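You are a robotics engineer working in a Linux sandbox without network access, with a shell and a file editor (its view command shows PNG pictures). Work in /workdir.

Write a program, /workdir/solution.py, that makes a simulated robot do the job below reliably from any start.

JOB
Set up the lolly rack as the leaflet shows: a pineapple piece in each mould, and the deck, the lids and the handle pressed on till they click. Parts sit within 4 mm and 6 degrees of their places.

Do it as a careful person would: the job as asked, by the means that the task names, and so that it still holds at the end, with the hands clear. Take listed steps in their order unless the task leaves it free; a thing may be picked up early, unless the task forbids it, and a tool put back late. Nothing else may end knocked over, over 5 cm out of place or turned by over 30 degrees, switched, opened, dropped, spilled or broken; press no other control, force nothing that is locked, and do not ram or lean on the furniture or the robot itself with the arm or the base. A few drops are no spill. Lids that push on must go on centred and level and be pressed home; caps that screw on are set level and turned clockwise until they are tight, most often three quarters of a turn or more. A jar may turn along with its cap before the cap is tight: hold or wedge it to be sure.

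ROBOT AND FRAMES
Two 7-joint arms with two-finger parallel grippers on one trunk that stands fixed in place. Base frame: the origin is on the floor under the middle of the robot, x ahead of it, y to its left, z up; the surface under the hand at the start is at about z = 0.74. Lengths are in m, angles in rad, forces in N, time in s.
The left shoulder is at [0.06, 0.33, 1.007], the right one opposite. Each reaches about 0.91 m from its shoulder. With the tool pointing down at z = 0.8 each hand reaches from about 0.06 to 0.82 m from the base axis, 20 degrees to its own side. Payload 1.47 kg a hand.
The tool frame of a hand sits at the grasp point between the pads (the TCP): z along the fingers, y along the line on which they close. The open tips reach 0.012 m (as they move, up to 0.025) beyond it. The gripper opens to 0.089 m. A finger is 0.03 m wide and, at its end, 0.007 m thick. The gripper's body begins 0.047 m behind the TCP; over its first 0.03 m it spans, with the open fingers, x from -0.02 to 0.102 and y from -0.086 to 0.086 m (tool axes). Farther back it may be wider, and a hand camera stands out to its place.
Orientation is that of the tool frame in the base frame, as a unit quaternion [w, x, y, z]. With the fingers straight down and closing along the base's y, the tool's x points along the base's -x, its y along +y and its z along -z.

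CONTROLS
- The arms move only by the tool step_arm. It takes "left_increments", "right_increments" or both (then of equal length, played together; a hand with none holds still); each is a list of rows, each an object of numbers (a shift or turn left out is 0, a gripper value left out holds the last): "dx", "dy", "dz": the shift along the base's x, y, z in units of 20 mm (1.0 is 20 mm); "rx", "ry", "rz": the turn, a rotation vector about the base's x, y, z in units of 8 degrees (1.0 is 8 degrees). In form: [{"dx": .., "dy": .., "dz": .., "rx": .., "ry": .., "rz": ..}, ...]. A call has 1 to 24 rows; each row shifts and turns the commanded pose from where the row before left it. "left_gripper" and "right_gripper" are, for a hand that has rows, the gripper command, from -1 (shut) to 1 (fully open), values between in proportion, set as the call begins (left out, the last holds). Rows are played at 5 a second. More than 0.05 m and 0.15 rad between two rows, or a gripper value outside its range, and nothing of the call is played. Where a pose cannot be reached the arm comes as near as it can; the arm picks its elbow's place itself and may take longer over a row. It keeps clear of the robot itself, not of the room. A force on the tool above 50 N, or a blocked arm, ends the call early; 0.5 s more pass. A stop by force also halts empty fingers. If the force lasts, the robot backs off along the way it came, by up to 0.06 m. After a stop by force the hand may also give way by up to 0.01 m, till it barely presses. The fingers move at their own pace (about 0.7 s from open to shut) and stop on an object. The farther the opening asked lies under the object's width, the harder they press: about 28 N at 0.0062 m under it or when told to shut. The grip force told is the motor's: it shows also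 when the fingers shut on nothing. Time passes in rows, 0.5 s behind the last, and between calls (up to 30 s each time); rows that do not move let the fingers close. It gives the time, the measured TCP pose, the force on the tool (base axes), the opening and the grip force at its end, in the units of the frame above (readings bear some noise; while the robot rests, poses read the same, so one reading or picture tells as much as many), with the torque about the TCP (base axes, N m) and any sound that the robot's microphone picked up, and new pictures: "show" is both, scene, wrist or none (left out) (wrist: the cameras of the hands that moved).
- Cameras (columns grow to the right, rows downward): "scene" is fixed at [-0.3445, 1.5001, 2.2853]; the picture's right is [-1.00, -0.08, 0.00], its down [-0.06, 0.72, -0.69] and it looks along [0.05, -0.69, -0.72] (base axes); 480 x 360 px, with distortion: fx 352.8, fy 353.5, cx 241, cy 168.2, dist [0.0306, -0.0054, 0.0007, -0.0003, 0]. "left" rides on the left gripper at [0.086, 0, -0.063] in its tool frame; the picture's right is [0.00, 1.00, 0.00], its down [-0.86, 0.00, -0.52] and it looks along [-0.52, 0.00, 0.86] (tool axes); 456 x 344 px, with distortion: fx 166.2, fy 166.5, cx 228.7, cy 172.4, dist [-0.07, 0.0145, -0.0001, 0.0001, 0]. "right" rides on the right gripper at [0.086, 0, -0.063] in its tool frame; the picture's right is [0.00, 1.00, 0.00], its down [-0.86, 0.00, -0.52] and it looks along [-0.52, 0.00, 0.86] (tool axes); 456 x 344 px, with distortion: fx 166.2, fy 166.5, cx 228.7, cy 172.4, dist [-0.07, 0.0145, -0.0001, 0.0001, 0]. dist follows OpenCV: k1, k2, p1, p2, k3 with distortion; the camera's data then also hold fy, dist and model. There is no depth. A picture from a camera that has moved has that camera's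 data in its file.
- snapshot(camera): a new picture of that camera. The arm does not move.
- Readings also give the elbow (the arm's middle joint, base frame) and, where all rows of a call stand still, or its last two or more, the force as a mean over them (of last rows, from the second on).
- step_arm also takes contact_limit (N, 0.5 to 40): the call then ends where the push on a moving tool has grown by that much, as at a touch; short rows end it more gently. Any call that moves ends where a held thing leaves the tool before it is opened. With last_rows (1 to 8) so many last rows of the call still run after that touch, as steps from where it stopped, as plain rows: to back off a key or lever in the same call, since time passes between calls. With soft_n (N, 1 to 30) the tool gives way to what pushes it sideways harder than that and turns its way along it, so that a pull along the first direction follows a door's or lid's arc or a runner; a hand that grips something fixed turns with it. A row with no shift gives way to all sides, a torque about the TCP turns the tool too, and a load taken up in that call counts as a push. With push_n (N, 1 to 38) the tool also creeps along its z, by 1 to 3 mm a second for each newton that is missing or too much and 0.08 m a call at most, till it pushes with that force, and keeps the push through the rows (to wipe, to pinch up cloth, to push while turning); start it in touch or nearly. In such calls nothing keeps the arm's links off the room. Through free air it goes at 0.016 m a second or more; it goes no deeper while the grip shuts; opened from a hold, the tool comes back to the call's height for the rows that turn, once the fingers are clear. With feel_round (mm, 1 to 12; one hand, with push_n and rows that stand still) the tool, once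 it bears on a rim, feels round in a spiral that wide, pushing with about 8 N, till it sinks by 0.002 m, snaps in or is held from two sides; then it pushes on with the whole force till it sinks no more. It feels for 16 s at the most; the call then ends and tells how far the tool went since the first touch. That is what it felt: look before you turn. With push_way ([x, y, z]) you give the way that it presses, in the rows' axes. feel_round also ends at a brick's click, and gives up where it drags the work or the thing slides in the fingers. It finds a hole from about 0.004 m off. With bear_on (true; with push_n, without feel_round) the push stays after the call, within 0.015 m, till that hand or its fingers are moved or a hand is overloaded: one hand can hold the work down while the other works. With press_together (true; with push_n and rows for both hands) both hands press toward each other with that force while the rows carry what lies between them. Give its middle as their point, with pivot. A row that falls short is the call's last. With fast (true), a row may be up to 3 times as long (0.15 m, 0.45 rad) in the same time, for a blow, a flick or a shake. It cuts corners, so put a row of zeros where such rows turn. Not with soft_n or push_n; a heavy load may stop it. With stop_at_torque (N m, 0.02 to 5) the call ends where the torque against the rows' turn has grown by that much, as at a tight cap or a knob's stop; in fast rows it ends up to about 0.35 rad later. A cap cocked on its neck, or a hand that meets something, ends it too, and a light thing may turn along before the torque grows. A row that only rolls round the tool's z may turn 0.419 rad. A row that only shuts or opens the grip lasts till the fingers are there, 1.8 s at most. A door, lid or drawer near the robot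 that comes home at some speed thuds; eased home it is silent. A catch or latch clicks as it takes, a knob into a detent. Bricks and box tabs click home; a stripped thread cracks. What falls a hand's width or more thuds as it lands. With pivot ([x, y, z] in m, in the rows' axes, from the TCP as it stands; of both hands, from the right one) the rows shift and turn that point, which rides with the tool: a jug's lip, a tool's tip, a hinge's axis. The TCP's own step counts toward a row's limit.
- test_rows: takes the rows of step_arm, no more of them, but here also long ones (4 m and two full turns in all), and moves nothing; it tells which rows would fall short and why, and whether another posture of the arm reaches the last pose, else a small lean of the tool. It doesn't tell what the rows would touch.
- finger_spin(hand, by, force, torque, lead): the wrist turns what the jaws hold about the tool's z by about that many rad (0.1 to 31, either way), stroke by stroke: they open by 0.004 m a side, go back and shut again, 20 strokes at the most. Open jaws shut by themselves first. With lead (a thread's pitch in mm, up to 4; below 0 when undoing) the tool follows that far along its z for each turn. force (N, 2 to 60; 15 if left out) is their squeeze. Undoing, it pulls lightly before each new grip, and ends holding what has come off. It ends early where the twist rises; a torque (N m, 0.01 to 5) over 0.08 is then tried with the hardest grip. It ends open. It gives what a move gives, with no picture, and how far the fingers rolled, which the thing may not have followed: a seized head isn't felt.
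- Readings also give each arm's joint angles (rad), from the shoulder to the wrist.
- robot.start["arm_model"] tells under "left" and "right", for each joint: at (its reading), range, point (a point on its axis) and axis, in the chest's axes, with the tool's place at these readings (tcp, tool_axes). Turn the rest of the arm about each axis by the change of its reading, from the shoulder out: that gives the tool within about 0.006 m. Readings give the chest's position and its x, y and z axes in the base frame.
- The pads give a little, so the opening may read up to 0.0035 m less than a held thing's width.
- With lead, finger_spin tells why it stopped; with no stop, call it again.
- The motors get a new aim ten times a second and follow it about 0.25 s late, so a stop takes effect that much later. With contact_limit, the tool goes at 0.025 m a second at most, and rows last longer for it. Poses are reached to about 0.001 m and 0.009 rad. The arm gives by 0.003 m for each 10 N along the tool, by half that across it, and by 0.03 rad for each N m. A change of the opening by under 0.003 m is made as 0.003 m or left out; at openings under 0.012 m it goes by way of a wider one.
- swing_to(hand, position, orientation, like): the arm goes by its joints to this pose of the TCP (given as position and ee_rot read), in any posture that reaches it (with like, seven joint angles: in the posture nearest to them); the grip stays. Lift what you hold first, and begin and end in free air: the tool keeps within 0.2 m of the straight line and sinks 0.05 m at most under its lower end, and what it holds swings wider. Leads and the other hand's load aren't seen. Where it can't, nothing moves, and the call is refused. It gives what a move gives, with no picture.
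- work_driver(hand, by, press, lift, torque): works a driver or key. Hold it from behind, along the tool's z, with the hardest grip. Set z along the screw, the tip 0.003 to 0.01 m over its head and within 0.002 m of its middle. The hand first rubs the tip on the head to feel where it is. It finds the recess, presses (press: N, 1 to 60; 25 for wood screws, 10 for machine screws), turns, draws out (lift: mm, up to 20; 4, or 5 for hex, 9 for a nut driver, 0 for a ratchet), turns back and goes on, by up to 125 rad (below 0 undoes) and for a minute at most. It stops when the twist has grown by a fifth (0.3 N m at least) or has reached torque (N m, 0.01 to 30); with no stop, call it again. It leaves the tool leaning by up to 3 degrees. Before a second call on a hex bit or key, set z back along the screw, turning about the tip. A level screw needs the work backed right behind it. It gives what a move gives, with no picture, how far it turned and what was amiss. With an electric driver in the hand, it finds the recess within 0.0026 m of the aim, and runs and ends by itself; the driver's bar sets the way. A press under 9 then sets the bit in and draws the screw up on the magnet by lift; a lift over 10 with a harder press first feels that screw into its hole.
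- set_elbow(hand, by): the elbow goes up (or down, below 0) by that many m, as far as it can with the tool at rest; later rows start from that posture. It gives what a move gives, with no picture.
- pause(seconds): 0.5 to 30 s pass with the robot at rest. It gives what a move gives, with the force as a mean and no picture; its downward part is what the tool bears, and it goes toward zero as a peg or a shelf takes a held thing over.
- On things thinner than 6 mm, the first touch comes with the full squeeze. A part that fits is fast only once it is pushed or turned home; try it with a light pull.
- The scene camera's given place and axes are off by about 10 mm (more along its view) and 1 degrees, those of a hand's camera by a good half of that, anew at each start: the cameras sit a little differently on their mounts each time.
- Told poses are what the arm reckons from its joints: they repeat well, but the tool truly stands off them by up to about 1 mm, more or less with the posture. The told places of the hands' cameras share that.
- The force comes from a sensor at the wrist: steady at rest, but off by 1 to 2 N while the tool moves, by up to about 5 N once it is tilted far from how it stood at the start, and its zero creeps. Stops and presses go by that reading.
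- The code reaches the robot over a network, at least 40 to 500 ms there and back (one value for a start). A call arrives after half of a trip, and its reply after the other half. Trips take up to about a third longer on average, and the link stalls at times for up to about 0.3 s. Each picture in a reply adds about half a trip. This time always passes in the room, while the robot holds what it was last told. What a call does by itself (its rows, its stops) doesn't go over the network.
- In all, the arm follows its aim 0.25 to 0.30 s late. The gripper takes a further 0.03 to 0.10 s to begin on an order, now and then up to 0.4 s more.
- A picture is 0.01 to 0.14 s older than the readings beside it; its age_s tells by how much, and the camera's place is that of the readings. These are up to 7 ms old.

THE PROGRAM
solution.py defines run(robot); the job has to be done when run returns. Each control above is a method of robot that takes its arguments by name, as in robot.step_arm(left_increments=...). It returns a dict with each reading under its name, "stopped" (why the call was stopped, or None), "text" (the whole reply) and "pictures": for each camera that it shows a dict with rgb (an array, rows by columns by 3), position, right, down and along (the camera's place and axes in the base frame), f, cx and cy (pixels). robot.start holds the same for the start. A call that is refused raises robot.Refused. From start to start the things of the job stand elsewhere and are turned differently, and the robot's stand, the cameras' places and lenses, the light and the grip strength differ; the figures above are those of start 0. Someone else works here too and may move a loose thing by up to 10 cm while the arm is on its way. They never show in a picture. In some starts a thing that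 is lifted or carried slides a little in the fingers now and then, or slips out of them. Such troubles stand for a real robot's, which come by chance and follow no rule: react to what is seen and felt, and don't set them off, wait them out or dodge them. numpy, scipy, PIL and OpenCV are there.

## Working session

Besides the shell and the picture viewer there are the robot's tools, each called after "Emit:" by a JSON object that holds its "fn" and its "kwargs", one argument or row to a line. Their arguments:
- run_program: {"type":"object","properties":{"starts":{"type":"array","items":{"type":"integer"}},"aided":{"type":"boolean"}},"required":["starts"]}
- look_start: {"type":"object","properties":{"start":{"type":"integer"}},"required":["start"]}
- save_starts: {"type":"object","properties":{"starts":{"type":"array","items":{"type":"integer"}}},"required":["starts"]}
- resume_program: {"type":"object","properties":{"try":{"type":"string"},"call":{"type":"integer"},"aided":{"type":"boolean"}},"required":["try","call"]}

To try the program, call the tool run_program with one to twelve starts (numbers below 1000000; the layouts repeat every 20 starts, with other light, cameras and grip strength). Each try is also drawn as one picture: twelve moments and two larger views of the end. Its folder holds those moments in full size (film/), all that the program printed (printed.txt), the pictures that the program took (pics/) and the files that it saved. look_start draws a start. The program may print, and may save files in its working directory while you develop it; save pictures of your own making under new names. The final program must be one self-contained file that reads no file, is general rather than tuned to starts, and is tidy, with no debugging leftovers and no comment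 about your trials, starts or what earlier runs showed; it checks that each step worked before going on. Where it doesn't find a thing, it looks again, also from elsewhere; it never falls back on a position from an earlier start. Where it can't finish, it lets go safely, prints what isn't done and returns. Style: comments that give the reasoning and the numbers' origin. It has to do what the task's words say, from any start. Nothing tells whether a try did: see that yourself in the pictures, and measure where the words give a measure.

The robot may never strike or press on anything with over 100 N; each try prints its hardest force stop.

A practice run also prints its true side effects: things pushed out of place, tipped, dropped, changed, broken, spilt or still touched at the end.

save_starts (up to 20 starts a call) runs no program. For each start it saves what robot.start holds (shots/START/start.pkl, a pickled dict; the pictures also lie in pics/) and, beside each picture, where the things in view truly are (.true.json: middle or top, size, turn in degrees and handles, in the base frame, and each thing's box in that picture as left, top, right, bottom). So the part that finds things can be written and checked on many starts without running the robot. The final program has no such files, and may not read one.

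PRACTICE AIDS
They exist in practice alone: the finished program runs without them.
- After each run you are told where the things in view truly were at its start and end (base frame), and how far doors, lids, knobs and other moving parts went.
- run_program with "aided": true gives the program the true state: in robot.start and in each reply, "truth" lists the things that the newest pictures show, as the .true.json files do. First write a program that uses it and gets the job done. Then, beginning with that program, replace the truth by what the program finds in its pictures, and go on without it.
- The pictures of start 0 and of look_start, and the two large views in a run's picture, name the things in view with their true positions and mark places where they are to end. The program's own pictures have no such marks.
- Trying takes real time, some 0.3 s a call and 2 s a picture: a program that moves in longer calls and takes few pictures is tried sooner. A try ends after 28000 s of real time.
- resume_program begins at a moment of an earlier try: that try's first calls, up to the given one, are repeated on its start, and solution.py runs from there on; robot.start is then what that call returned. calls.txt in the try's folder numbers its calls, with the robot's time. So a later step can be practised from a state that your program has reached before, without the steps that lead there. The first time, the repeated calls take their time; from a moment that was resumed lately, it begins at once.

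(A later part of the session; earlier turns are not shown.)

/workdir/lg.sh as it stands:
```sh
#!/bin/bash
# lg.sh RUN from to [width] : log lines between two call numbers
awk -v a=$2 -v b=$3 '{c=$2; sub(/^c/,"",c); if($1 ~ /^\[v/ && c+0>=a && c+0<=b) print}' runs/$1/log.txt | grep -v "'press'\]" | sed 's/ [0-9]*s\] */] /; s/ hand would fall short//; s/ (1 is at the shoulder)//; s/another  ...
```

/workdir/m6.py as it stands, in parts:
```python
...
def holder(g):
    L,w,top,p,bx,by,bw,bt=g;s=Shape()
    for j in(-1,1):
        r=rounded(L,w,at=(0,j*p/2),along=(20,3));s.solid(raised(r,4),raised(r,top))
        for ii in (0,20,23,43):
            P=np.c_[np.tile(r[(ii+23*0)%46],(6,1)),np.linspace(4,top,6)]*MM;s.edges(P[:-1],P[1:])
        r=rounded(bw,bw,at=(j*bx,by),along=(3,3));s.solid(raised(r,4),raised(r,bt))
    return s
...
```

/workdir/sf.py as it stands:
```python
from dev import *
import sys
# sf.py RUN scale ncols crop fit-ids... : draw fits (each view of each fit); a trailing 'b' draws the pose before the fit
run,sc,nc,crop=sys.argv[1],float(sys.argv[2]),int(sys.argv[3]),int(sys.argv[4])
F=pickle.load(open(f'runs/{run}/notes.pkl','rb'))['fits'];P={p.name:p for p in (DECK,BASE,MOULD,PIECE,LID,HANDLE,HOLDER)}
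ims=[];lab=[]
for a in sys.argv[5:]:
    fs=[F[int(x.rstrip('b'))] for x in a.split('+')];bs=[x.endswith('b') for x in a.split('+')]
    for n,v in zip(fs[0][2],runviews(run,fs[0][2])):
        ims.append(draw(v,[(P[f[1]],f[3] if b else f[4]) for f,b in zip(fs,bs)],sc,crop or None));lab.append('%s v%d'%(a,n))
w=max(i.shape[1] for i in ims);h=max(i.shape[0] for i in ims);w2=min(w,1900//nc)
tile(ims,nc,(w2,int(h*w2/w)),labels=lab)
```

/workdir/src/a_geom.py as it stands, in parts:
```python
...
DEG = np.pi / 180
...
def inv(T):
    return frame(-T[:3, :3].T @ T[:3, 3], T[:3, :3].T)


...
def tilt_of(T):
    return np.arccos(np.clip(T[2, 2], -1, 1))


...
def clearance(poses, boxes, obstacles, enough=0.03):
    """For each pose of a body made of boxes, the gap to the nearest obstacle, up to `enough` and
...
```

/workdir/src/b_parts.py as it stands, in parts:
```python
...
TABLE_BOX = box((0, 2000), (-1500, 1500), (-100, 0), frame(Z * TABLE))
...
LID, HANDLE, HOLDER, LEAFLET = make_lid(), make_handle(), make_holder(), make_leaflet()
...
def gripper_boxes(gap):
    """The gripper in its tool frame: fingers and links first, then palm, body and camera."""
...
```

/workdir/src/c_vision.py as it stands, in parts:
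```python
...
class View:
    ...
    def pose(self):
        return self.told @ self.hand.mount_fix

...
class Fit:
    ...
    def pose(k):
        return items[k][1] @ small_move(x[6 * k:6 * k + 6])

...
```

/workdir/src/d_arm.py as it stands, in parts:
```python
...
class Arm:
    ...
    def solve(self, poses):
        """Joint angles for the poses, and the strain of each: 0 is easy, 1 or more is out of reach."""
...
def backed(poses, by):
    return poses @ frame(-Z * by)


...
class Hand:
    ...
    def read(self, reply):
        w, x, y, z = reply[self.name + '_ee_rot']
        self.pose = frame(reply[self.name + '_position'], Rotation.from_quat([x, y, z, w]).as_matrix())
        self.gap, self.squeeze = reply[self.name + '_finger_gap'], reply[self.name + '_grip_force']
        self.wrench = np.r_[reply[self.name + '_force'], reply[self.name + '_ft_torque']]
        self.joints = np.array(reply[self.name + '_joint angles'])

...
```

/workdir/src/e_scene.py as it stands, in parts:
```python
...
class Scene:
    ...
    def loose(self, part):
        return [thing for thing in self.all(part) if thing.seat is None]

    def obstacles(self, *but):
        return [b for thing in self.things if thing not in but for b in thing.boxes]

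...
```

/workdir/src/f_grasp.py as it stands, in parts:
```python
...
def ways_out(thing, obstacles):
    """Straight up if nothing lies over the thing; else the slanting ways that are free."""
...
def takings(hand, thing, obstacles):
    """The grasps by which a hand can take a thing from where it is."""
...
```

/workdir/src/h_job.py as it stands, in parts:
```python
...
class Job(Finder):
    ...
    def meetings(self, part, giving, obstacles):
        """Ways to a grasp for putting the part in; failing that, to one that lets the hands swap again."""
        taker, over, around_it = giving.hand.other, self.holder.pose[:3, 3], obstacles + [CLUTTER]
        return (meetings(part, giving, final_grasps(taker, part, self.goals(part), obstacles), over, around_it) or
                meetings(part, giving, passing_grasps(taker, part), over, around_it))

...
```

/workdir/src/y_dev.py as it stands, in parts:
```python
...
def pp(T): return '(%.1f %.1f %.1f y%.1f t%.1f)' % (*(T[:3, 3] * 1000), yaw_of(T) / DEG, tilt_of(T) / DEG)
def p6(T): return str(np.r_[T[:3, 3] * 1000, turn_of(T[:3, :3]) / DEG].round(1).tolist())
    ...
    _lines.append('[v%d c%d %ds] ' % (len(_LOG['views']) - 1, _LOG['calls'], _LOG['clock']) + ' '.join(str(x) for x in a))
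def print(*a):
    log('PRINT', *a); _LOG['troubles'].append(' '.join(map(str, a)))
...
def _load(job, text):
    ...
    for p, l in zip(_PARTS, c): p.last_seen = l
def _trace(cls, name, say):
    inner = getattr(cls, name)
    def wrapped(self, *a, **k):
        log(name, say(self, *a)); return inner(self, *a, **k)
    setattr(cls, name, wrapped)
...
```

```bash
cd /workdir && ./lg.sh 017_start1 640 880 150 | grep -v "test:\|spot_in_holder\|pineapple\|probe\|let_go\|pinch" | head -60; echo; ./lg.sh 017_start7 560 750 150 | grep -v "test:\|spot_in_holder\|pineapple\|probe\|let_go"| head -60
```

```text
[v138 c642] take left (491.2 150.9 743.3 y-83.7 t0.0) g0 cost 0.0 tilt 0 out [ 0.  0. 30.]
[v139 c650] put left (626.0 162.3 828.8 y-93.0 t0.3) tilt 0
[v140 c653] fit#91 check_rack deck (661.9 160.4 795.8 y-93.1 t0.3) [0.1, -0.2, -0.1, 0.0, 0.0, -0.0] 0.59 134
[v141 c661] take left (489.4 96.3 743.1 y-101.4 t0.0) g0 cost 0.0 tilt 0 out [ 0.  0. 30.]
[v142 c669] put left (622.2 94.3 828.4 y-93.1 t0.3) tilt 0
[v143 c672] fit#93 check_rack deck (662.0 160.5 795.7 y-93.0 t0.4) [-0.1, 0.1, -0.1, 0.0, 0.1, 0.0] 0.59 131
[v144 c681] advance lid open 6 known 2  CHECKPOINT 681
[v151 c706] fit#101 spot_tumbled lid (476.8 -137.0 758.9 y107.4 t90.0) [-0.1, 0.0, -0.1, -0.0, 0.0, -0.3] 0.80 196
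[v154 c716] fit#102 spot_tumbled lid (791.9 -173.2 764.4 y54.3 t122.8) [0.0, -0.4, 0.5, 0.1, -0.2, -0.4] 0.96 177
[v157 c727] fit#103 spot_tumbled lid (610.9 -220.6 772.0 y-117.4 t63.8) [0.3, 0.1, 0.0, 0.2, -0.1, -0.1] 0.91 149
[v160 c737] fit#104 spot_tumbled lid (441.9 -169.1 758.5 y-176.3 t72.3) [-0.2, -0.2, 0.1, 0.1, -0.0, 0.3] 0.82 169
[v160 c737] take left (575.5 -62.3 800.7 y-90.8 t1.2) g0 cost 0.2 tilt 10 out [ 0.  0. 65.]
[v161 c746] fit#105 take lid (576.9 -60.3 800.0 y-90.6 t1.8) [-2.0, 1.4, -0.7, 0.8, 2.5, 0.2] 0.96 48
[v161 c750] advance lid open 6 known 5  CHECKPOINT 750
[v161 c750] put left (629.5 230.2 831.0 y-93.0 t0.4) tilt 9
[v162 c753] fit#106 check_rack deck (661.5 161.0 795.6 y-93.2 t0.3) [-0.4, -0.5, -0.1, -0.0, -0.1, -0.2] 0.52 77
[v162 c756] press (629.8 233.6 871.2 y87.0 t170.2) part at (629.7 230.8 832.6 y-93.0 t0.2) idle [ 0.4   0.7   0.3  -0.07  0.08 -0.03]
[v163 c764] fit#107 sits lid (628.7 230.4 830.5 y-92.9 t1.3) [0.3, -0.5, -0.3, 0.0, 1.0, 0.3] 0.90 45
[v163 c764] advance lid open 5 known 5  CHECKPOINT 764
[v163 c764] take right (665.6 -63.4 800.5 y-90.9 t0.3) g0 cost 0.4 tilt 29 out [ 0.  0. 65.]
[v164 c771] fit#108 take lid (665.7 -63.8 801.3 y-90.8 t1.5) [0.4, 0.1, 0.8, 0.4, 1.7, 0.1] 1.00 54
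[v164 c775] advance lid open 5 known 4  CHECKPOINT 775
[v164 c775] put right (621.6 94.9 830.2 y-93.2 t0.3) tilt 30
[v165 c778] fit#109 check_rack deck (660.4 158.5 795.7 y-92.9 t0.4) [2.5, -0.9, 0.0, 0.0, 0.0, 0.3] 0.59 102
[v165 c781] press (620.3 84.4 870.1 y87.4 t149.5) part at (621.0 93.1 833.6 y-92.8 t0.7) idle [ 0.1  -0.3  -1.1   0.1   0.01  0.  ]
[v166 c789] fit#110 sits lid (620.9 92.0 830.4 y-92.8 t0.5) [0.2, 0.1, 0.2, -0.1, 0.2, 0.1] 1.00 67
[v166 c789] advance lid open 4 known 4  CHECKPOINT 789
[v166 c789] take right (476.8 -137.0 758.9 y107.4 t90.0) g1 cost 0.7 tilt 1 out [ 0.  0. 65.]
[v167 c794] fit#111 take lid (476.2 -137.2 758.7 y107.4 t88.8) [-0.0, 0.2, 0.6, 1.3, -0.0, -0.9] 0.84 78
[v167 c798] advance lid open 4 known 3  CHECKPOINT 798
[v167 c798] hand_over right
[v169 c805] fit#112 check_load lid (618.8 -142.7 929.8 y0.3 t45.0) [-0.5, 2.0, 1.9, -0.1, -0.0, 0.3] 0.89 89
[v169 c805] fit#113 check_load lid (618.8 -142.7 929.9 y0.4 t45.0) [-0.6, 2.0, 1.9, -0.0, -0.1, 0.5] 0.89 89
[v171 c812] fit#114 check_load lid (618.5 -142.8 928.5 y0.1 t44.4) [0.7, -0.1, -1.3, 0.3, 0.7, 0.3] 0.89 102
[v171 c812] fit#115 check_load lid (618.5 -142.9 928.6 y0.3 t44.1) [0.7, -0.2, -1.3, 0.6, 0.7, 0.6] 0.88 99
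[v171 c812] advance lid open 4 known 3  CHECKPOINT 812
[v171 c812] put left (624.3 160.2 830.5 y87.1 t0.4) tilt 0
[v172 c818] fit#116 check_rack deck (661.4 161.0 795.7 y-93.2 t0.3) [-2.6, 0.8, -0.0, 0.0, -0.1, -0.2] 0.55 81
[v172 c821] press (624.4 161.3 866.6 y86.7 t178.7) part at (624.8 162.7 833.5 y87.0 t0.5) idle [ 0.3   1.    0.2  -0.16  0.07 -0.02]
[v173 c830] fit#117 sits lid (625.8 162.4 830.1 y86.8 t1.1) [-0.4, -0.6, -0.4, -0.1, -0.8, -0.0] 0.96 50
[v173 c830] advance lid open 3 known 3  CHECKPOINT 830
[v173 c830] take right (441.9 -169.1 758.5 y-176.3 t72.3) g1 cost 0.0 tilt 7 out [ 0.  0. 65.]
[v174 c837] fit#118 take lid (441.4 -170.1 757.4 y-176.3 t71.2) [0.5, 1.4, 0.7, 1.1, -0.1, -0.5] 0.89 102
[v174 c841] advance lid open 3 known 2  CHECKPOINT 841
[v174 c841] hand_over right
[v176 c850] fit#119 check_load lid (548.2 -143.7 931.4 y-0.2 t40.4) [-0.4, 0.5, 1.1, -0.3, -0.2, -0.4] 0.87 88
[v176 c850] fit#120 check_load lid (548.2 -143.7 931.4 y-0.3 t40.4) [-0.4, 0.5, 1.1, -0.3, -0.2, -0.5] 0.87 88
[v178 c858] fit#121 check_load lid (548.3 -144.6 930.7 y-0.2 t40.1) [-0.1, -0.3, -1.1, -0.1, 0.5, 0.2] 0.86 108
[v178 c858] fit#122 check_load lid (548.2 -144.6 930.8 y0.1 t40.0) [-0.2, -0.3, -1.1, 0.0, 0.4, 0.5] 0.86 109
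[v178 c858] advance lid open 3 known 2  CHECKPOINT 858
[v178 c858] put left (700.9 226.8 831.1 y86.8 t0.3) tilt 0
[v179 c865] fit#123 check_rack deck (662.4 161.0 795.6 y-92.7 t0.3) [-0.0, 1.1, -0.1, 0.0, -0.0, 0.5] 0.75 61
[v179 c868] press (701.2 226.1 865.7 y86.8 t179.1) part at (701.7 226.4 832.8 y87.3 t0.5) idle [ 0.6   1.   -0.3  -0.15  0.11 -0.02]
[v180 c876] fit#124 sits lid (700.9 226.9 830.4 y87.3 t1.0) [-0.2, 0.5, -0.6, -0.0, -0.7, 0.0] 0.94 50
[v180 c876] advance lid open 2 known 2  CHECKPOINT 876
[v180 c876] PRINT starting over: no lid is to be had
[v180 c876] advance lid open 2 known 0  CHECKPOINT 876

[v109 c564] fit#107 sits lid (617.0 204.2 830.6 y-87.4 t0.5) [-1.5, -1.7, -0.4, 0.1, -0.5, 0.1] 0.96 49
[v109 c564] advance lid open 4 known 4  CHECKPOINT 564
[v109 c564] take right (445.5 -206.7 763.0 y-0.0 t93.3) g2 cost 1.0 tilt 3 out [ 0.  0. 65.]
[v110 c571] fit#108 take lid (445.8 -206.5 762.9 y-0.5 t94.4) [0.3, 0.1, 0.2, -1.1, 0.5, -0.8] 0.81 51
[v110 c574] ['take', 'pinch'] right [446.2, -235.4, 784.5] F [0.6, 0.2, 1.4] [-0.02, 0.09, 0.01] gap 0.012 28.0  
[v110 c575] advance lid open 4 known 3  CHECKPOINT 575
[v110 c575] hand_over right
[v112 c582] fit#109 check_load lid (523.1 -84.9 930.3 y-0.2 t46.1) [-0.0, 0.6, 0.1, -0.8, -0.2, 0.1] 0.18 10
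[v112 c582] fit#110 check_load lid (522.4 -88.8 934.3 y-0.1 t39.2) [-0.7, -5.0, 0.1, 6.1, -1.1, -0.6] 0.18 12
[v112 c582] PRINT starting over: the lid does not show in the right hand
[v112 c582] advance lid open 4 known 3  CHECKPOINT 582
[v112 c582] hand_over right
[v114 c591] fit#111 check_load lid (523.0 -84.9 930.7 y-0.2 t45.5) [-0.1, 0.3, 0.4, -0.2, -0.2, 0.1] 0.15 9
[v114 c591] fit#112 check_load lid (522.6 -81.6 927.0 y0.4 t51.3) [-0.5, 5.3, 0.1, -6.0, -1.1, 0.0] 0.21 14
[v114 c591] PRINT starting over: the lid does not show in the right hand
[v114 c591] advance lid open 4 known 3  CHECKPOINT 591
[v114 c591] hand_over right
[v116 c600] fit#113 check_load lid (523.1 -85.3 930.3 y-0.1 t46.5) [-0.0, 0.2, -0.2, -1.2, -0.3, 0.1] 0.20 12
[v116 c600] fit#114 check_load lid (522.7 -88.9 933.8 y-0.3 t40.6) [-0.4, -4.9, -0.3, 4.7, -0.9, -0.6] 0.19 13
[v116 c600] PRINT starting over: the lid does not show in the right hand
[v116 c600] advance lid open 4 known 3  CHECKPOINT 600
[v116 c600] hand_over right
[v118 c609] fit#115 check_load lid (523.1 -84.8 930.3 y-0.1 t45.9) [0.0, 0.6, 0.2, -0.6, -0.2, 0.1] 0.18 10
[v118 c609] fit#116 check_load lid (522.6 -83.9 929.4 y0.2 t47.5) [-0.5, 1.9, 0.2, -2.1, -0.7, 0.0] 0.19 13
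[v118 c609] PRINT starting over: the lid does not show in the right hand
[v118 c609] advance lid open 4 known 3  CHECKPOINT 609
[v118 c609] hand_over right
[v120 c618] fit#117 check_load lid (523.3 -85.2 930.3 y-0.2 t45.9) [0.0, 0.3, 0.0, -0.6, -0.2, 0.1] 0.17 10
[v120 c618] fit#118 check_load lid (523.3 -74.3 917.0 y0.4 t64.2) [-0.1, 17.4, -1.6, -18.9, -0.7, 0.5] 0.94 47
[v120 c621] ['hand_over', 'pinch'] left [522.9, -44.9, 930.3] F [0.1, 0.6, -0.5] [-0.1, 0.01, 0.0] gap 0.0092 27.8  
[v122 c625] fit#119 check_load lid (523.6 -73.0 917.4 y-0.9 t64.0) [0.6, -0.5, 0.9, 0.5, 1.0, -0.1] 0.88 69
[v122 c625] fit#120 check_load lid (523.6 -73.0 917.4 y-0.9 t63.9) [0.6, -0.5, 0.9, 0.6, 1.0, -0.1] 0.87 68
[v122 c625] advance lid open 4 known 3  CHECKPOINT 625
[v122 c625] put left (621.8 134.9 831.0 y-87.5 t0.1) tilt 1
[v123 c633] fit#121 check_rack deck (582.9 201.5 796.0 y-87.5 t0.1) [-0.2, 0.0, -0.0, -0.0, 0.0, -0.0] 0.52 64
[v123 c636] press (622.4 136.5 864.9 y-87.7 t179.1) part at (621.6 135.5 834.0 y-87.8 t0.3) idle [ 0.1   0.2  -0.7  -0.03  0.01  0.  ]
[v124 c644] fit#122 sits lid (620.1 136.5 830.6 y-87.1 t0.8) [-1.6, -1.6, -0.3, 0.1, -0.8, 0.5] 0.98 46
[v124 c644] advance lid open 3 known 3  CHECKPOINT 644
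[v124 c644] take right (351.6 -153.2 758.4 y-13.5 t111.9) g1 cost 0.1 tilt 2 out [ 0.  0. 65.]
[v125 c651] fit#123 take lid (350.8 -155.1 756.4 y-14.0 t112.4) [-0.3, 2.6, -1.2, -0.5, 0.2, 0.7] 0.89 94
[v125 c654] ['take', 'pinch'] right [351.0, -153.0, 768.1] F [1.0, 0.4, 1.0] [-0.06, 0.17, 0.01] gap 0.0557 27.3  
[v125 c655] advance lid open 3 known 2  CHECKPOINT 655
[v125 c655] hand_over right
[v127 c662] fit#124 check_load lid (521.4 -85.3 934.5 y0.3 t57.5) [-1.2, -2.7, 1.5, -2.8, 0.3, 0.7] 0.75 80
[v127 c662] fit#125 check_load lid (521.4 -85.3 934.6 y0.5 t58.0) [-1.2, -2.8, 1.6, -3.2, 0.3, 1.1] 0.77 83
[v127 c665] ['hand_over', 'pinch'] left [521.4, -59.2, 951.1] F [0.0, 0.3, -0.4] [0.09, -0.07, -0.03] gap 0.0092 28.1  
[v129 c669] fit#126 check_load lid (521.6 -85.8 934.4 y0.1 t57.7) [0.2, -0.1, 0.4, -0.0, 0.2, -0.4] 0.87 90
[v129 c669] fit#127 check_load lid (521.6 -85.8 934.3 y-0.0 t57.7) [0.2, -0.0, 0.4, -0.1, 0.1, -0.8] 0.87 92
[v129 c669] advance lid open 3 known 2  CHECKPOINT 669
[v129 c669] put left (544.0 267.8 831.1 y-87.5 t0.1) tilt 0
[v130 c674] fit#128 check_rack deck (581.9 201.9 795.9 y-87.4 t0.1) [-0.5, -1.0, -0.1, 0.0, -0.0, 0.1] 0.47 55
[v130 c678] press (543.2 268.8 863.2 y-86.7 t179.5) part at (543.5 268.6 831.8 y-87.4 t0.4) idle [ 0.2   0.2  -0.7  -0.03  0.02  0.01]
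[v131 c688] fit#129 sits lid (542.7 269.4 830.9 y-86.8 t0.1) [-1.2, -0.1, -0.0, 0.0, -0.0, 0.6] 0.98 45
[v131 c688] advance lid open 2 known 2  CHECKPOINT 688
[v131 c688] take right (524.2 -161.8 762.5 y27.8 t112.2) g5 cost 2.4 tilt 27 out [ 0.  0. 65.]
[v132 c694] fit#130 take lid (524.0 -162.5 764.0 y27.5 t110.9) [-0.5, 1.5, -0.1, -1.4, -0.5, -0.5] 0.73 57
[v132 c697] ['take', 'pinch'] right [517.9, -177.3, 794.2] F [1.0, 0.3, 1.2] [-0.08, 0.12, 0.06] gap 0.0092 27.4  
[v132 c698] advance lid open 2 known 1  CHECKPOINT 698
[v132 c698] hand_over right
[v134 c705] fit#131 check_load lid (522.5 -83.1 930.1 y9.9 t154.4) [0.1, -1.6, -0.2, 0.4, 1.2, -1.2] 0.71 85
```

```bash
cd /workdir && ./lg.sh 017_start3 495 530 170 | grep -v "spot_in_holder\|pineapple\|probe\|let_go" | head -24; echo ...;  ./lg.sh 017_start3 590 613 170 | grep -v "spot_in_holder\|pineapple\|probe\|let_go" | head -24; echo; ./lg.sh 017_start5 490 568 170 | grep -v "spot_in_holder\|pineapple\|probe\|let_go\|test:"| head -24; grep -h "hand_over" runs/017_start*/log.txt | grep -vc pinch
```

```text
[v92 c495] advance lid open 4 known 3  CHECKPOINT 495
[v92 c495] put right (505.6 -31.0 830.4 y-92.4 t0.2) tilt 0
[v93 c498] fit#87 check_rack deck (544.6 35.3 795.6 y-92.2 t0.2) [0.2, 0.1, -0.0, 0.0, -0.0, 0.2] 0.52 67
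[v93 c501] press (506.7 -31.4 864.5 y87.7 t179.5) part at (506.8 -31.2 832.6 y-92.3 t0.5) idle [-0.1  -0.2  -0.2   0.03 -0.03  0.  ]
[v94 c510] fit#88 sits lid (506.1 -32.5 830.2 y-92.3 t0.6) [1.2, 0.2, -0.2, -0.2, 0.5, -0.1] 0.94 48
[v94 c510] advance lid open 3 known 3  CHECKPOINT 510
[v94 c510] take right (669.7 -293.5 761.4 y-82.0 t117.6) g1 cost 1.5 tilt 7 out [ 0. 59. 27.]
[v94 c511] PRINT starting over: the right hand finds no free way
[v94 c511] advance lid open 3 known 3  CHECKPOINT 511
[v94 c511] take right (391.4 -278.9 758.1 y82.5 t98.8) g1 cost 0.5 tilt 1 out [ 0.  0. 65.]
[v95 c516] fit#89 take lid (389.8 -278.3 756.2 y82.5 t99.9) [0.4, -2.2, -1.3, 1.1, -0.1, -1.1] 0.93 91
[v95 c519] ['take', 'pinch'] right [393.1, -277.7, 772.6] F [0.1, 2.3, 8.4] [0.41, -0.04, 0.02] gap 0.0552 26.8  
[v95 c520] advance lid open 3 known 2  CHECKPOINT 520
[v95 c520] hand_over right
[v97 c528] fit#90 check_load lid (513.4 -246.8 929.4 y179.5 t50.0) [0.8, -2.4, 2.1, 0.1, -0.1, -0.0] 0.82 85
[v97 c528] fit#91 check_load lid (513.3 -246.8 929.3 y179.5 t50.0) [0.9, -2.4, 2.0, 0.1, -0.0, -0.2] 0.81 78
...
[v107 c592] press (581.9 32.5 866.4 y88.3 t179.1) part at (582.2 34.2 833.8 y-91.8 t0.3) idle [-0.6   0.1   1.   -0.04 -0.09 -0.02]
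[v108 c601] fit#102 sits lid (580.7 34.1 829.7 y-91.6 t1.2) [0.1, -0.9, -0.8, 0.1, 1.1, 0.2] 0.98 45
[v108 c601] advance lid open 1 known 1  CHECKPOINT 601
[v108 c601] take right (669.7 -293.5 761.4 y-82.0 t117.6) g1 cost 1.5 tilt 7 out [ 0. 59. 27.]
[v108 c605] PRINT starting over: the right hand finds no free way
[v108 c605] advance lid open 1 known 1  CHECKPOINT 605
[v108 c605] take right (669.7 -293.5 761.4 y-82.0 t117.6) g2 cost 1.7 tilt 32 out [-29.  51.  27.]
[v109 c609] fit#103 take lid (670.1 -295.3 760.2 y-82.2 t117.7) [1.8, 1.0, 0.8, -0.1, -0.0, 0.5] 0.88 50
[v109 c612] ['take', 'pinch'] right [622.6, -302.4, 796.1] F [0.0, -0.6, -0.4] [0.08, -0.06, 0.0] gap 0.012 28.3  
[v109 c613] advance lid open 1 known 0  CHECKPOINT 613
[v109 c613] hand_over right
[v109 c613] PRINT starting over: the hands find no way to pass the lid on
[v109 c613] advance lid open 1 known 0  CHECKPOINT 613
[v109 c613] hand_over right
[v109 c613] PRINT starting over: the hands find no way to pass the lid on
[v109 c613] advance lid open 1 known 0  CHECKPOINT 613
[v109 c613] hand_over right
[v109 c613] PRINT starting over: the hands find no way to pass the lid on
[v109 c613] advance lid open 1 known 0  CHECKPOINT 613
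[v109 c613] hand_over right
[v109 c613] PRINT starting over: the hands find no way to pass the lid on
[v109 c613] advance lid open 1 known 0  CHECKPOINT 613
[v109 c613] hand_over right
[v109 c613] PRINT starting over: the hands find no way to pass the lid on

[v94 c492] fit#86 sits lid (622.6 229.6 830.4 y-87.6 t1.2) [0.3, -1.1, -0.5, -0.0, 1.1, 0.2] 0.98 49
[v94 c492] advance lid open 4 known 4  CHECKPOINT 492
[v94 c492] take left (501.8 -144.1 800.2 y91.7 t2.1) g0 cost 0.1 tilt 2 out [ 0.  0. 65.]
[v94 c498] PRINT starting over: the left hand finds no free way
[v94 c498] advance lid open 4 known 4  CHECKPOINT 498
[v94 c498] take right (501.8 -144.1 800.2 y91.7 t2.1) g0 cost 0.3 tilt 20 out [ 0.  0. 65.]
[v95 c506] fit#87 take lid (501.5 -144.7 800.2 y91.5 t1.5) [-0.6, 0.3, 0.0, 0.7, 0.4, -0.2] 0.75 42
[v95 c509] ['take', 'pinch'] right [501.6, -149.6, 838.7] F [0.2, 0.1, 0.6] [-0.03, 0.02, 0.03] gap 0.0091 27.9  
[v95 c510] advance lid open 4 known 3  CHECKPOINT 510
[v95 c510] put right (554.3 159.2 830.9 y92.2 t0.2) tilt 20
[v96 c513] fit#88 check_rack deck (586.2 229.3 796.0 y-87.8 t0.2) [-0.7, -1.4, 0.1, 0.0, -0.0, 0.1] 0.56 69
[v96 c517] press (553.3 154.1 871.2 y-88.1 t160.1) part at (553.1 159.8 833.3 y91.9 t0.1) idle [ 0.1  -0.1   0.5  -0.01  0.02  0.03]
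[v97 c526] fit#89 sits lid (553.2 159.5 830.9 y91.6 t0.5) [-0.4, -0.2, -0.1, -0.2, 0.6, -0.6] 0.90 45
[v97 c526] advance lid open 3 known 3  CHECKPOINT 526
[v97 c526] take left (542.5 -41.0 798.5 y-113.0 t6.7) g0 cost 0.1 tilt 6 out [ 0.  0. 65.]
[v98 c534] fit#90 take lid (543.5 -41.9 798.3 y-113.2 t6.2) [0.4, 1.3, -0.1, 0.2, 1.1, -0.1] 0.94 46
[v98 c537] ['take', 'pinch'] left [547.2, -42.8, 829.6] F [0.4, 0.2, 0.6] [-0.02, 0.04, 0.04] gap 0.0091 28.0  
[v98 c538] advance lid open 3 known 2  CHECKPOINT 538
[v98 c538] put left (625.0 162.7 830.8 y-87.8 t0.2) tilt 0
[v99 c542] fit#91 check_rack deck (587.4 229.2 795.9 y-87.8 t0.2) [0.2, 1.1, -0.1, -0.0, -0.0, -0.0] 0.54 60
[v99 c545] press (627.2 161.9 863.7 y92.4 t179.4) part at (626.8 161.9 831.8 y-87.6 t0.6) idle [ 0.2   0.1   0.6  -0.02  0.04  0.03]
[v100 c553] fit#92 sits lid (625.0 161.1 830.5 y-87.3 t1.1) [1.5, -1.1, -0.3, 0.0, 1.0, 0.5] 0.94 47
[v100 c553] advance lid open 2 known 2  CHECKPOINT 553
[v100 c553] take right (719.0 -111.8 761.2 y98.7 t117.8) g2 cost 1.9 tilt 32 out [-37.   0.  53.]
56
```

```bash
cd /workdir
./lg.sh 017_start7 698 790 150 | grep -v "test:\|spot_in_holder\|pineapple\|probe"| head -30; for s in 0 9 11 12 13 15 4; do echo == $s; grep "take .*g[1-9] .*65.\]\|hand_over [lr]\|take .*g[1-9] .*out.*[1-9][0-9]\. .*\]" runs/017_start$s/log.txt | grep -v "100.\]\| 30.\]"| cut -d' ' -f2,4- | cut -c1-90; done
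```

```text
[v132 c698] advance lid open 2 known 1  CHECKPOINT 698
[v132 c698] hand_over right
[v134 c705] fit#131 check_load lid (522.5 -83.1 930.1 y9.9 t154.4) [0.1, -1.6, -0.2, 0.4, 1.2, -1.2] 0.71 85
[v134 c705] fit#132 check_load lid (522.5 -83.0 930.1 y9.9 t154.5) [0.1, -1.6, -0.2, 0.5, 1.3, -1.2] 0.72 87
[v134 c709] ['hand_over', 'pinch'] left [521.8, -72.1, 933.0] F [0.7, 1.7, -0.4] [0.01, -0.06, 0.1] gap 0.058 27.7  
[v134 c709] let_go (522.4 -83.4 930.3 y10.0 t154.5)
[v136 c713] fit#133 check_load lid (521.1 -84.7 930.3 y9.5 t153.2) [-1.1, 0.7, 0.1, -1.1, -0.8, 0.2] 0.82 96
[v136 c713] fit#134 check_load lid (521.0 -84.7 930.4 y9.5 t153.0) [-1.2, 0.7, 0.0, -1.2, -1.0, 0.2] 0.83 103
[v136 c713] advance lid open 2 known 1  CHECKPOINT 713
[v136 c713] hand_over left
[v138 c723] fit#135 check_load lid (521.0 -86.5 932.1 y160.5 t92.0) [0.0, -0.3, 1.4, -1.5, 0.4, 0.1] 0.84 57
[v138 c723] fit#136 check_load lid (520.7 -86.9 932.0 y159.5 t93.2) [0.2, -0.3, 1.8, -2.5, 1.3, 0.2] 0.85 56
[v138 c726] ['hand_over', 'pinch'] right [514.5, -125.0, 933.0] F [2.3, 0.0, 2.8] [-0.65, 0.26, 0.17] gap 0.0092 27.5  
[v138 c726] let_go (520.9 -86.9 931.8 y160.5 t92.0)
[v140 c730] fit#137 check_load lid (519.8 -86.4 932.3 y160.4 t91.0) [1.6, -0.2, -0.3, 0.8, 0.2, 0.9] 0.98 99
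[v140 c730] fit#138 check_load lid (519.8 -86.4 932.3 y160.4 t91.0) [1.6, -0.2, -0.3, 0.8, 0.1, 1.3] 0.97 101
[v140 c730] advance lid open 2 known 1  CHECKPOINT 730
[v140 c730] put right (549.0 132.4 830.8 y92.6 t0.1) tilt 20
[v141 c737] fit#139 check_rack deck (580.8 201.3 795.9 y-87.3 t0.1) [0.6, -1.1, -0.0, -0.0, -0.0, 0.1] 0.63 70
[v141 c740] press (548.0 124.4 872.3 y-88.6 t159.7) part at (548.3 132.0 834.2 y92.5 t0.4) idle [ 1.1   0.2   0.8  -0.08  0.16  0.07]
[v141 c745] let_go (547.7 130.1 833.1 y92.8 t0.2)
[v142 c748] fit#140 sits lid (548.6 132.5 830.4 y91.6 t1.2) [0.8, -0.6, -0.3, -0.4, 1.1, -1.1] 0.84 48
[v142 c748] advance lid open 1 known 1  CHECKPOINT 748
[v142 c748] PRINT starting over: no lid is to be had
[v142 c748] advance lid open 1 known 0  CHECKPOINT 748
== 0
c658 take right (396.8 -203.6 758.6 y93.7 t94.2) g1 cost 0.2 tilt 7 out [ 0.  0. 65.]
c669 hand_over right
c700 take right (360.0 -90.2 757.9 y-3.6 t112.3) g1 cost 0.2 tilt 3 out [ 0.  0. 65.]
c710 hand_over right
c742 take right (536.2 -289.5 757.5 y-10.2 t111.9) g1 cost 0.1 tilt 2 out [ 0.  0. 65.]
c754 hand_over right
c789 take right (532.9 -139.9 762.4 y-151.7 t96.8) g5 cost 1.8 tilt 6 out [ 0.  0. 65.]
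c799 hand_over right
c815 hand_over left
== 9
c816 take right (501.0 -210.7 764.8 y7.1 t118.2) g3 cost 1.6 tilt 59 out [ 0.  0. 65.]
c826 hand_over right
c858 take right (410.6 -143.8 757.2 y65.6 t112.0) g1 cost 0.1 tilt 2 out [ 0.  0. 65.]
c870 hand_over right
c903 take left (583.8 -151.6 761.1 y32.4 t72.1) g5 cost 3.3 tilt 24 out [ 0.  0. 65.]
c911 hand_over left
c926 hand_over right
== 11
c619 take right (284.2 -95.8 759.4 y138.0 t111.6) g1 cost 0.1 tilt 1 out [ 0.  0. 65.]
c627 hand_over right
c660 take right (337.0 -213.2 758.7 y83.2 t112.5) g1 cost 0.1 tilt 7 out [ 0.  0. 65.]
c673 hand_over right
== 12
c562 take right (359.1 -137.8 758.4 y113.2 t111.4) g1 cost 0.0 tilt 1 out [ 0.  0. 65.]
c573 hand_over right
c607 take left (516.7 -139.8 761.6 y-152.4 t72.4) g5 cost 2.7 tilt 22 out [ 0.  0. 65.]
c616 hand_over left
c633 hand_over right
== 13
c542 take right (320.3 -295.0 758.6 y119.2 t111.8) g1 cost 0.4 tilt 8 out [ 0.  0. 65.]
c551 hand_over right
c586 take left (317.9 -147.3 758.6 y-29.1 t112.0) g1 cost 0.0 tilt 2 out [ 0.  0. 65.]
c594 hand_over left
== 15
c539 take right (357.8 -249.5 759.5 y153.0 t111.7) g1 cost 0.1 tilt 8 out [ 0.  0. 65.]
c548 hand_over right
== 4
c519 take right (485.5 -190.2 758.6 y81.9 t111.9) g1 cost 0.0 tilt 1 out [ 0.  0. 65.]
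c532 hand_over right
c565 take right (494.6 -352.6 758.5 y157.5 t111.5) g1 cost 0.0 tilt 1 out [ 0.  0. 65.]
c578 hand_over right
```

```bash
cd /workdir && python sf.py 017_start1 3 3 55 102 103 && cp v/a.png v/b.png
```

```text
(no output)
```

View /workdir/v/b.png

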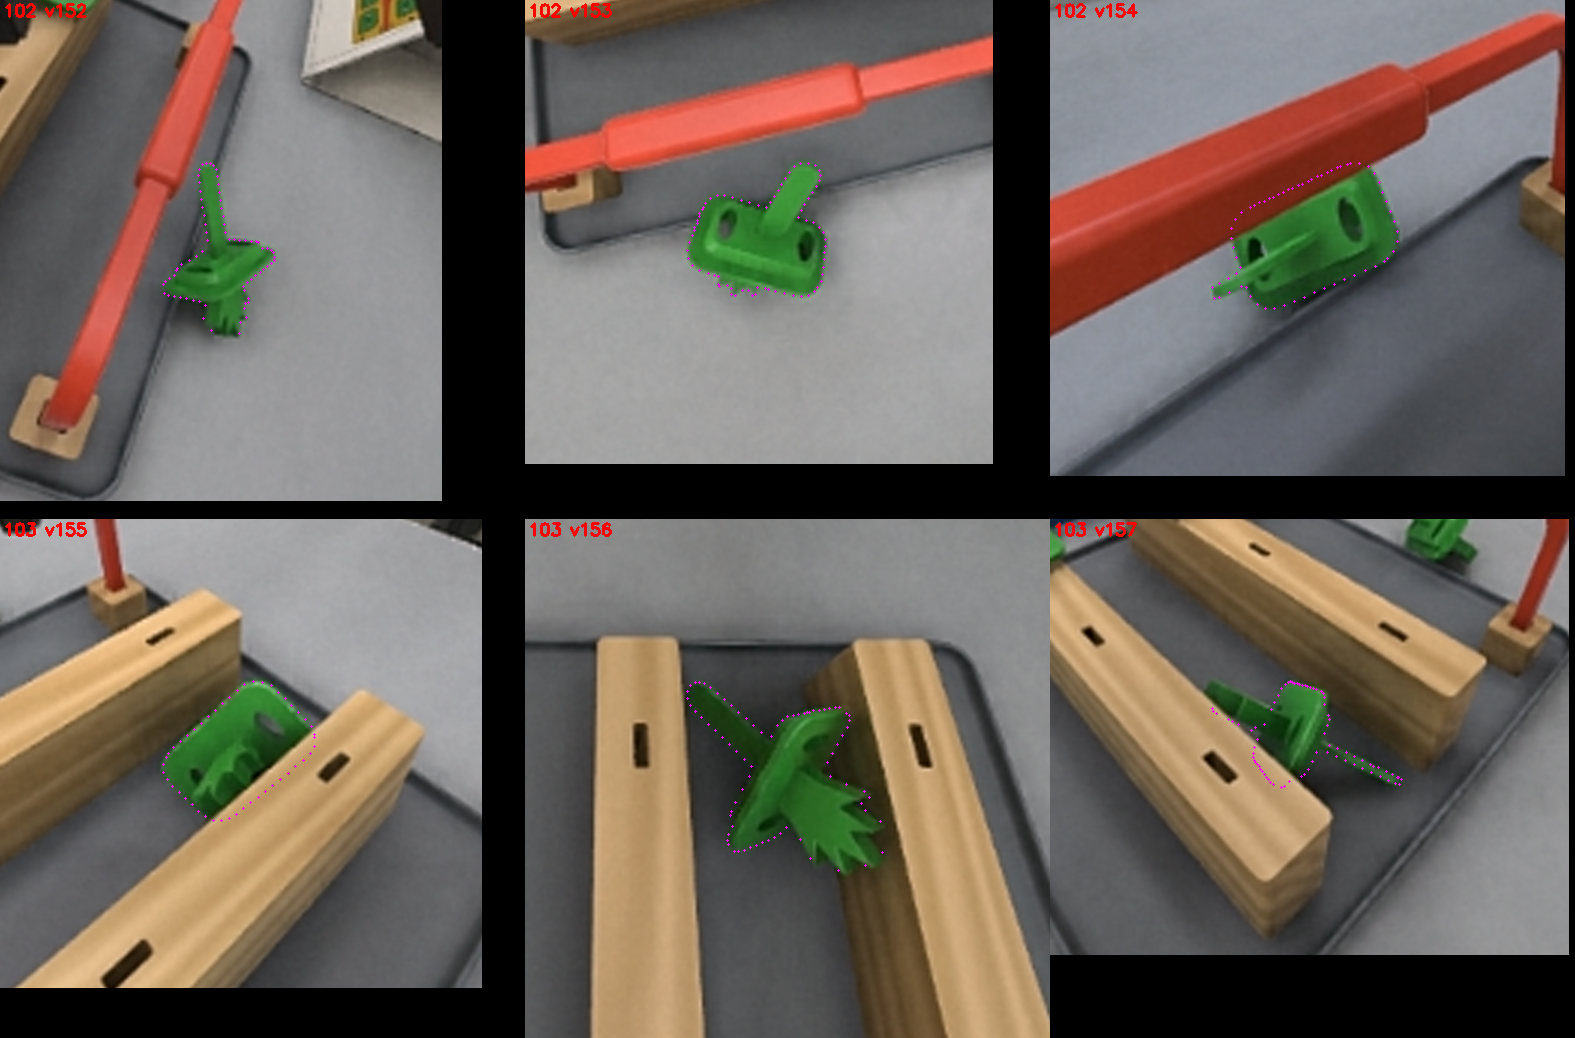

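```bash
cd /workdir && cat > ck.py <<'E'
# offline: job=load(run, call) rebuilds the Job of a checkpoint (hands at their aims)
from dev import *
import builtins
exec(compile(open('/workdir/src/y_dev.py').read().split('def _trace')[0].replace('def print(','def _print('),'y','exec'))
def load(run,call=None):
    n=int(run.split('start')[1])%20
    class R:
        start=pickle.load(open(f'/workdir/shots/{n}/start.pkl','rb')); Refused=KeyError
    job=Job(R); C=pickle.load(open(f'/workdir/runs/{run}/notes.pkl','rb'))['checks']
    _load(job,C[call if call else max(C)])
    for h in job.hands: h.pose=h.aim; h.reaches=lambda p:True
    return job
E
cat > t13.py <<'E'
from ck import *
for run,call,fid in (('017_start1',858,None),('017_start7',730,None)):
    job=load(run,call)
    for th in job.loose(LID):
        ob=job.obstacles(th); outs=ways_out(th,ob)
        print(run,pp(th.pose),'holder frame',p6(inv(job.holder.pose)@th.pose),'outs',len(outs),(outs[0]*1000).round() if outs else '')
        for gi,g in enumerate(LID.grips):
            P=th.pose@g.poses; down=P[:,2,2]<-.3
            room=np.min([clearance(backed(P,by),gripper_boxes(g.opening),ob+[TABLE_BOX],.008) for by in (0,.012,.028,.05)],0)
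            k=np.argmax(np.where(down,room,-1)); ok=down&(room>.001)
            print('  g',gi,len(P),'down',down.sum(),'free',ok.sum(),'best %.1f'%(room[k]*1000),'tilt %d'%(180-tilt_of(P[k])/DEG),[ '%.2f'%h.arm.solve(P[ok])[1].min() for h in job.hands] if ok.any() else '')
        for h in job.hands:
            t=takings(h,th,ob); print('  ',h.name,len(t),[(LID.grips.index(g.grips),round(g.cost,1),len(job.meetings(LID,g,ob))) for g in t[:6]])
E
time python t13.py
```

```text
017_start1 (791.9 -173.2 764.4 y54.3 t122.8) holder frame [26.1, 173.0, 23.5, 26.4, 130.5, 55.7] outs 1 [ 0.  0. 65.]
  g 0 58 down 0 free 0 best -131.9 tilt 117 
  g 1 204 down 78 free 0 best 0.5 tilt 23 
  g 2 200 down 122 free 32 best 8.0 tilt 68 ['1.00', '1.00']
  g 3 184 down 102 free 0 best -18.9 tilt 47 
  g 4 84 down 24 free 0 best -22.6 tilt 66 
  g 5 84 down 42 free 39 best 8.0 tilt 42 ['1.00', '1.00']
  g 6 36 down 12 free 0 best -26.7 tilt 66 
   left 0 []
   right 0 []
017_start1 (610.9 -220.6 772.0 y-117.4 t63.8) holder frame [75.9, -7.4, 31.0, 38.7, -50.6, -3.9] outs 1 [ 0.  0. 65.]
  g 0 58 down 38 free 0 best -24.7 tilt 34 
  g 1 204 down 72 free 0 best -8.0 tilt 48 
  g 2 200 down 40 free 0 best -33.8 tilt 44 
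  g 3 184 down 44 free 0 best -7.4 tilt 38 
  g 4 84 down 36 free 0 best -15.3 tilt 67 
  g 5 84 down 36 free 0 best -6.9 tilt 43 
  g 6 36 down 18 free 0 best -0.2 tilt 35 
   left 0 []
   right 0 []
017_start7 (605.0 -192.5 763.1 y-45.2 t93.4) holder frame [107.0, 83.6, 21.5, -88.0, -36.6, 34.5] outs 1 [ 0.  0. 65.]
  g 0 58 down 0 free 0 best -63.2 tilt 93 
  g 1 204 down 84 free 0 best -14.6 tilt 3 
  g 2 200 down 88 free 0 best -0.7 tilt 71 
  g 3 184 down 0 free 0 best -31.5 tilt 86 
  g 4 84 down 0 free 0 best -49.0 tilt 87 
  g 5 84 down 42 free 0 best -10.4 tilt 19 
  g 6 36 down 0 free 0 best -110.4 tilt 105 
   left 0 []
   right 0 []
real	0m1.448s
user	0m1.401s
sys	0m0.032s
```

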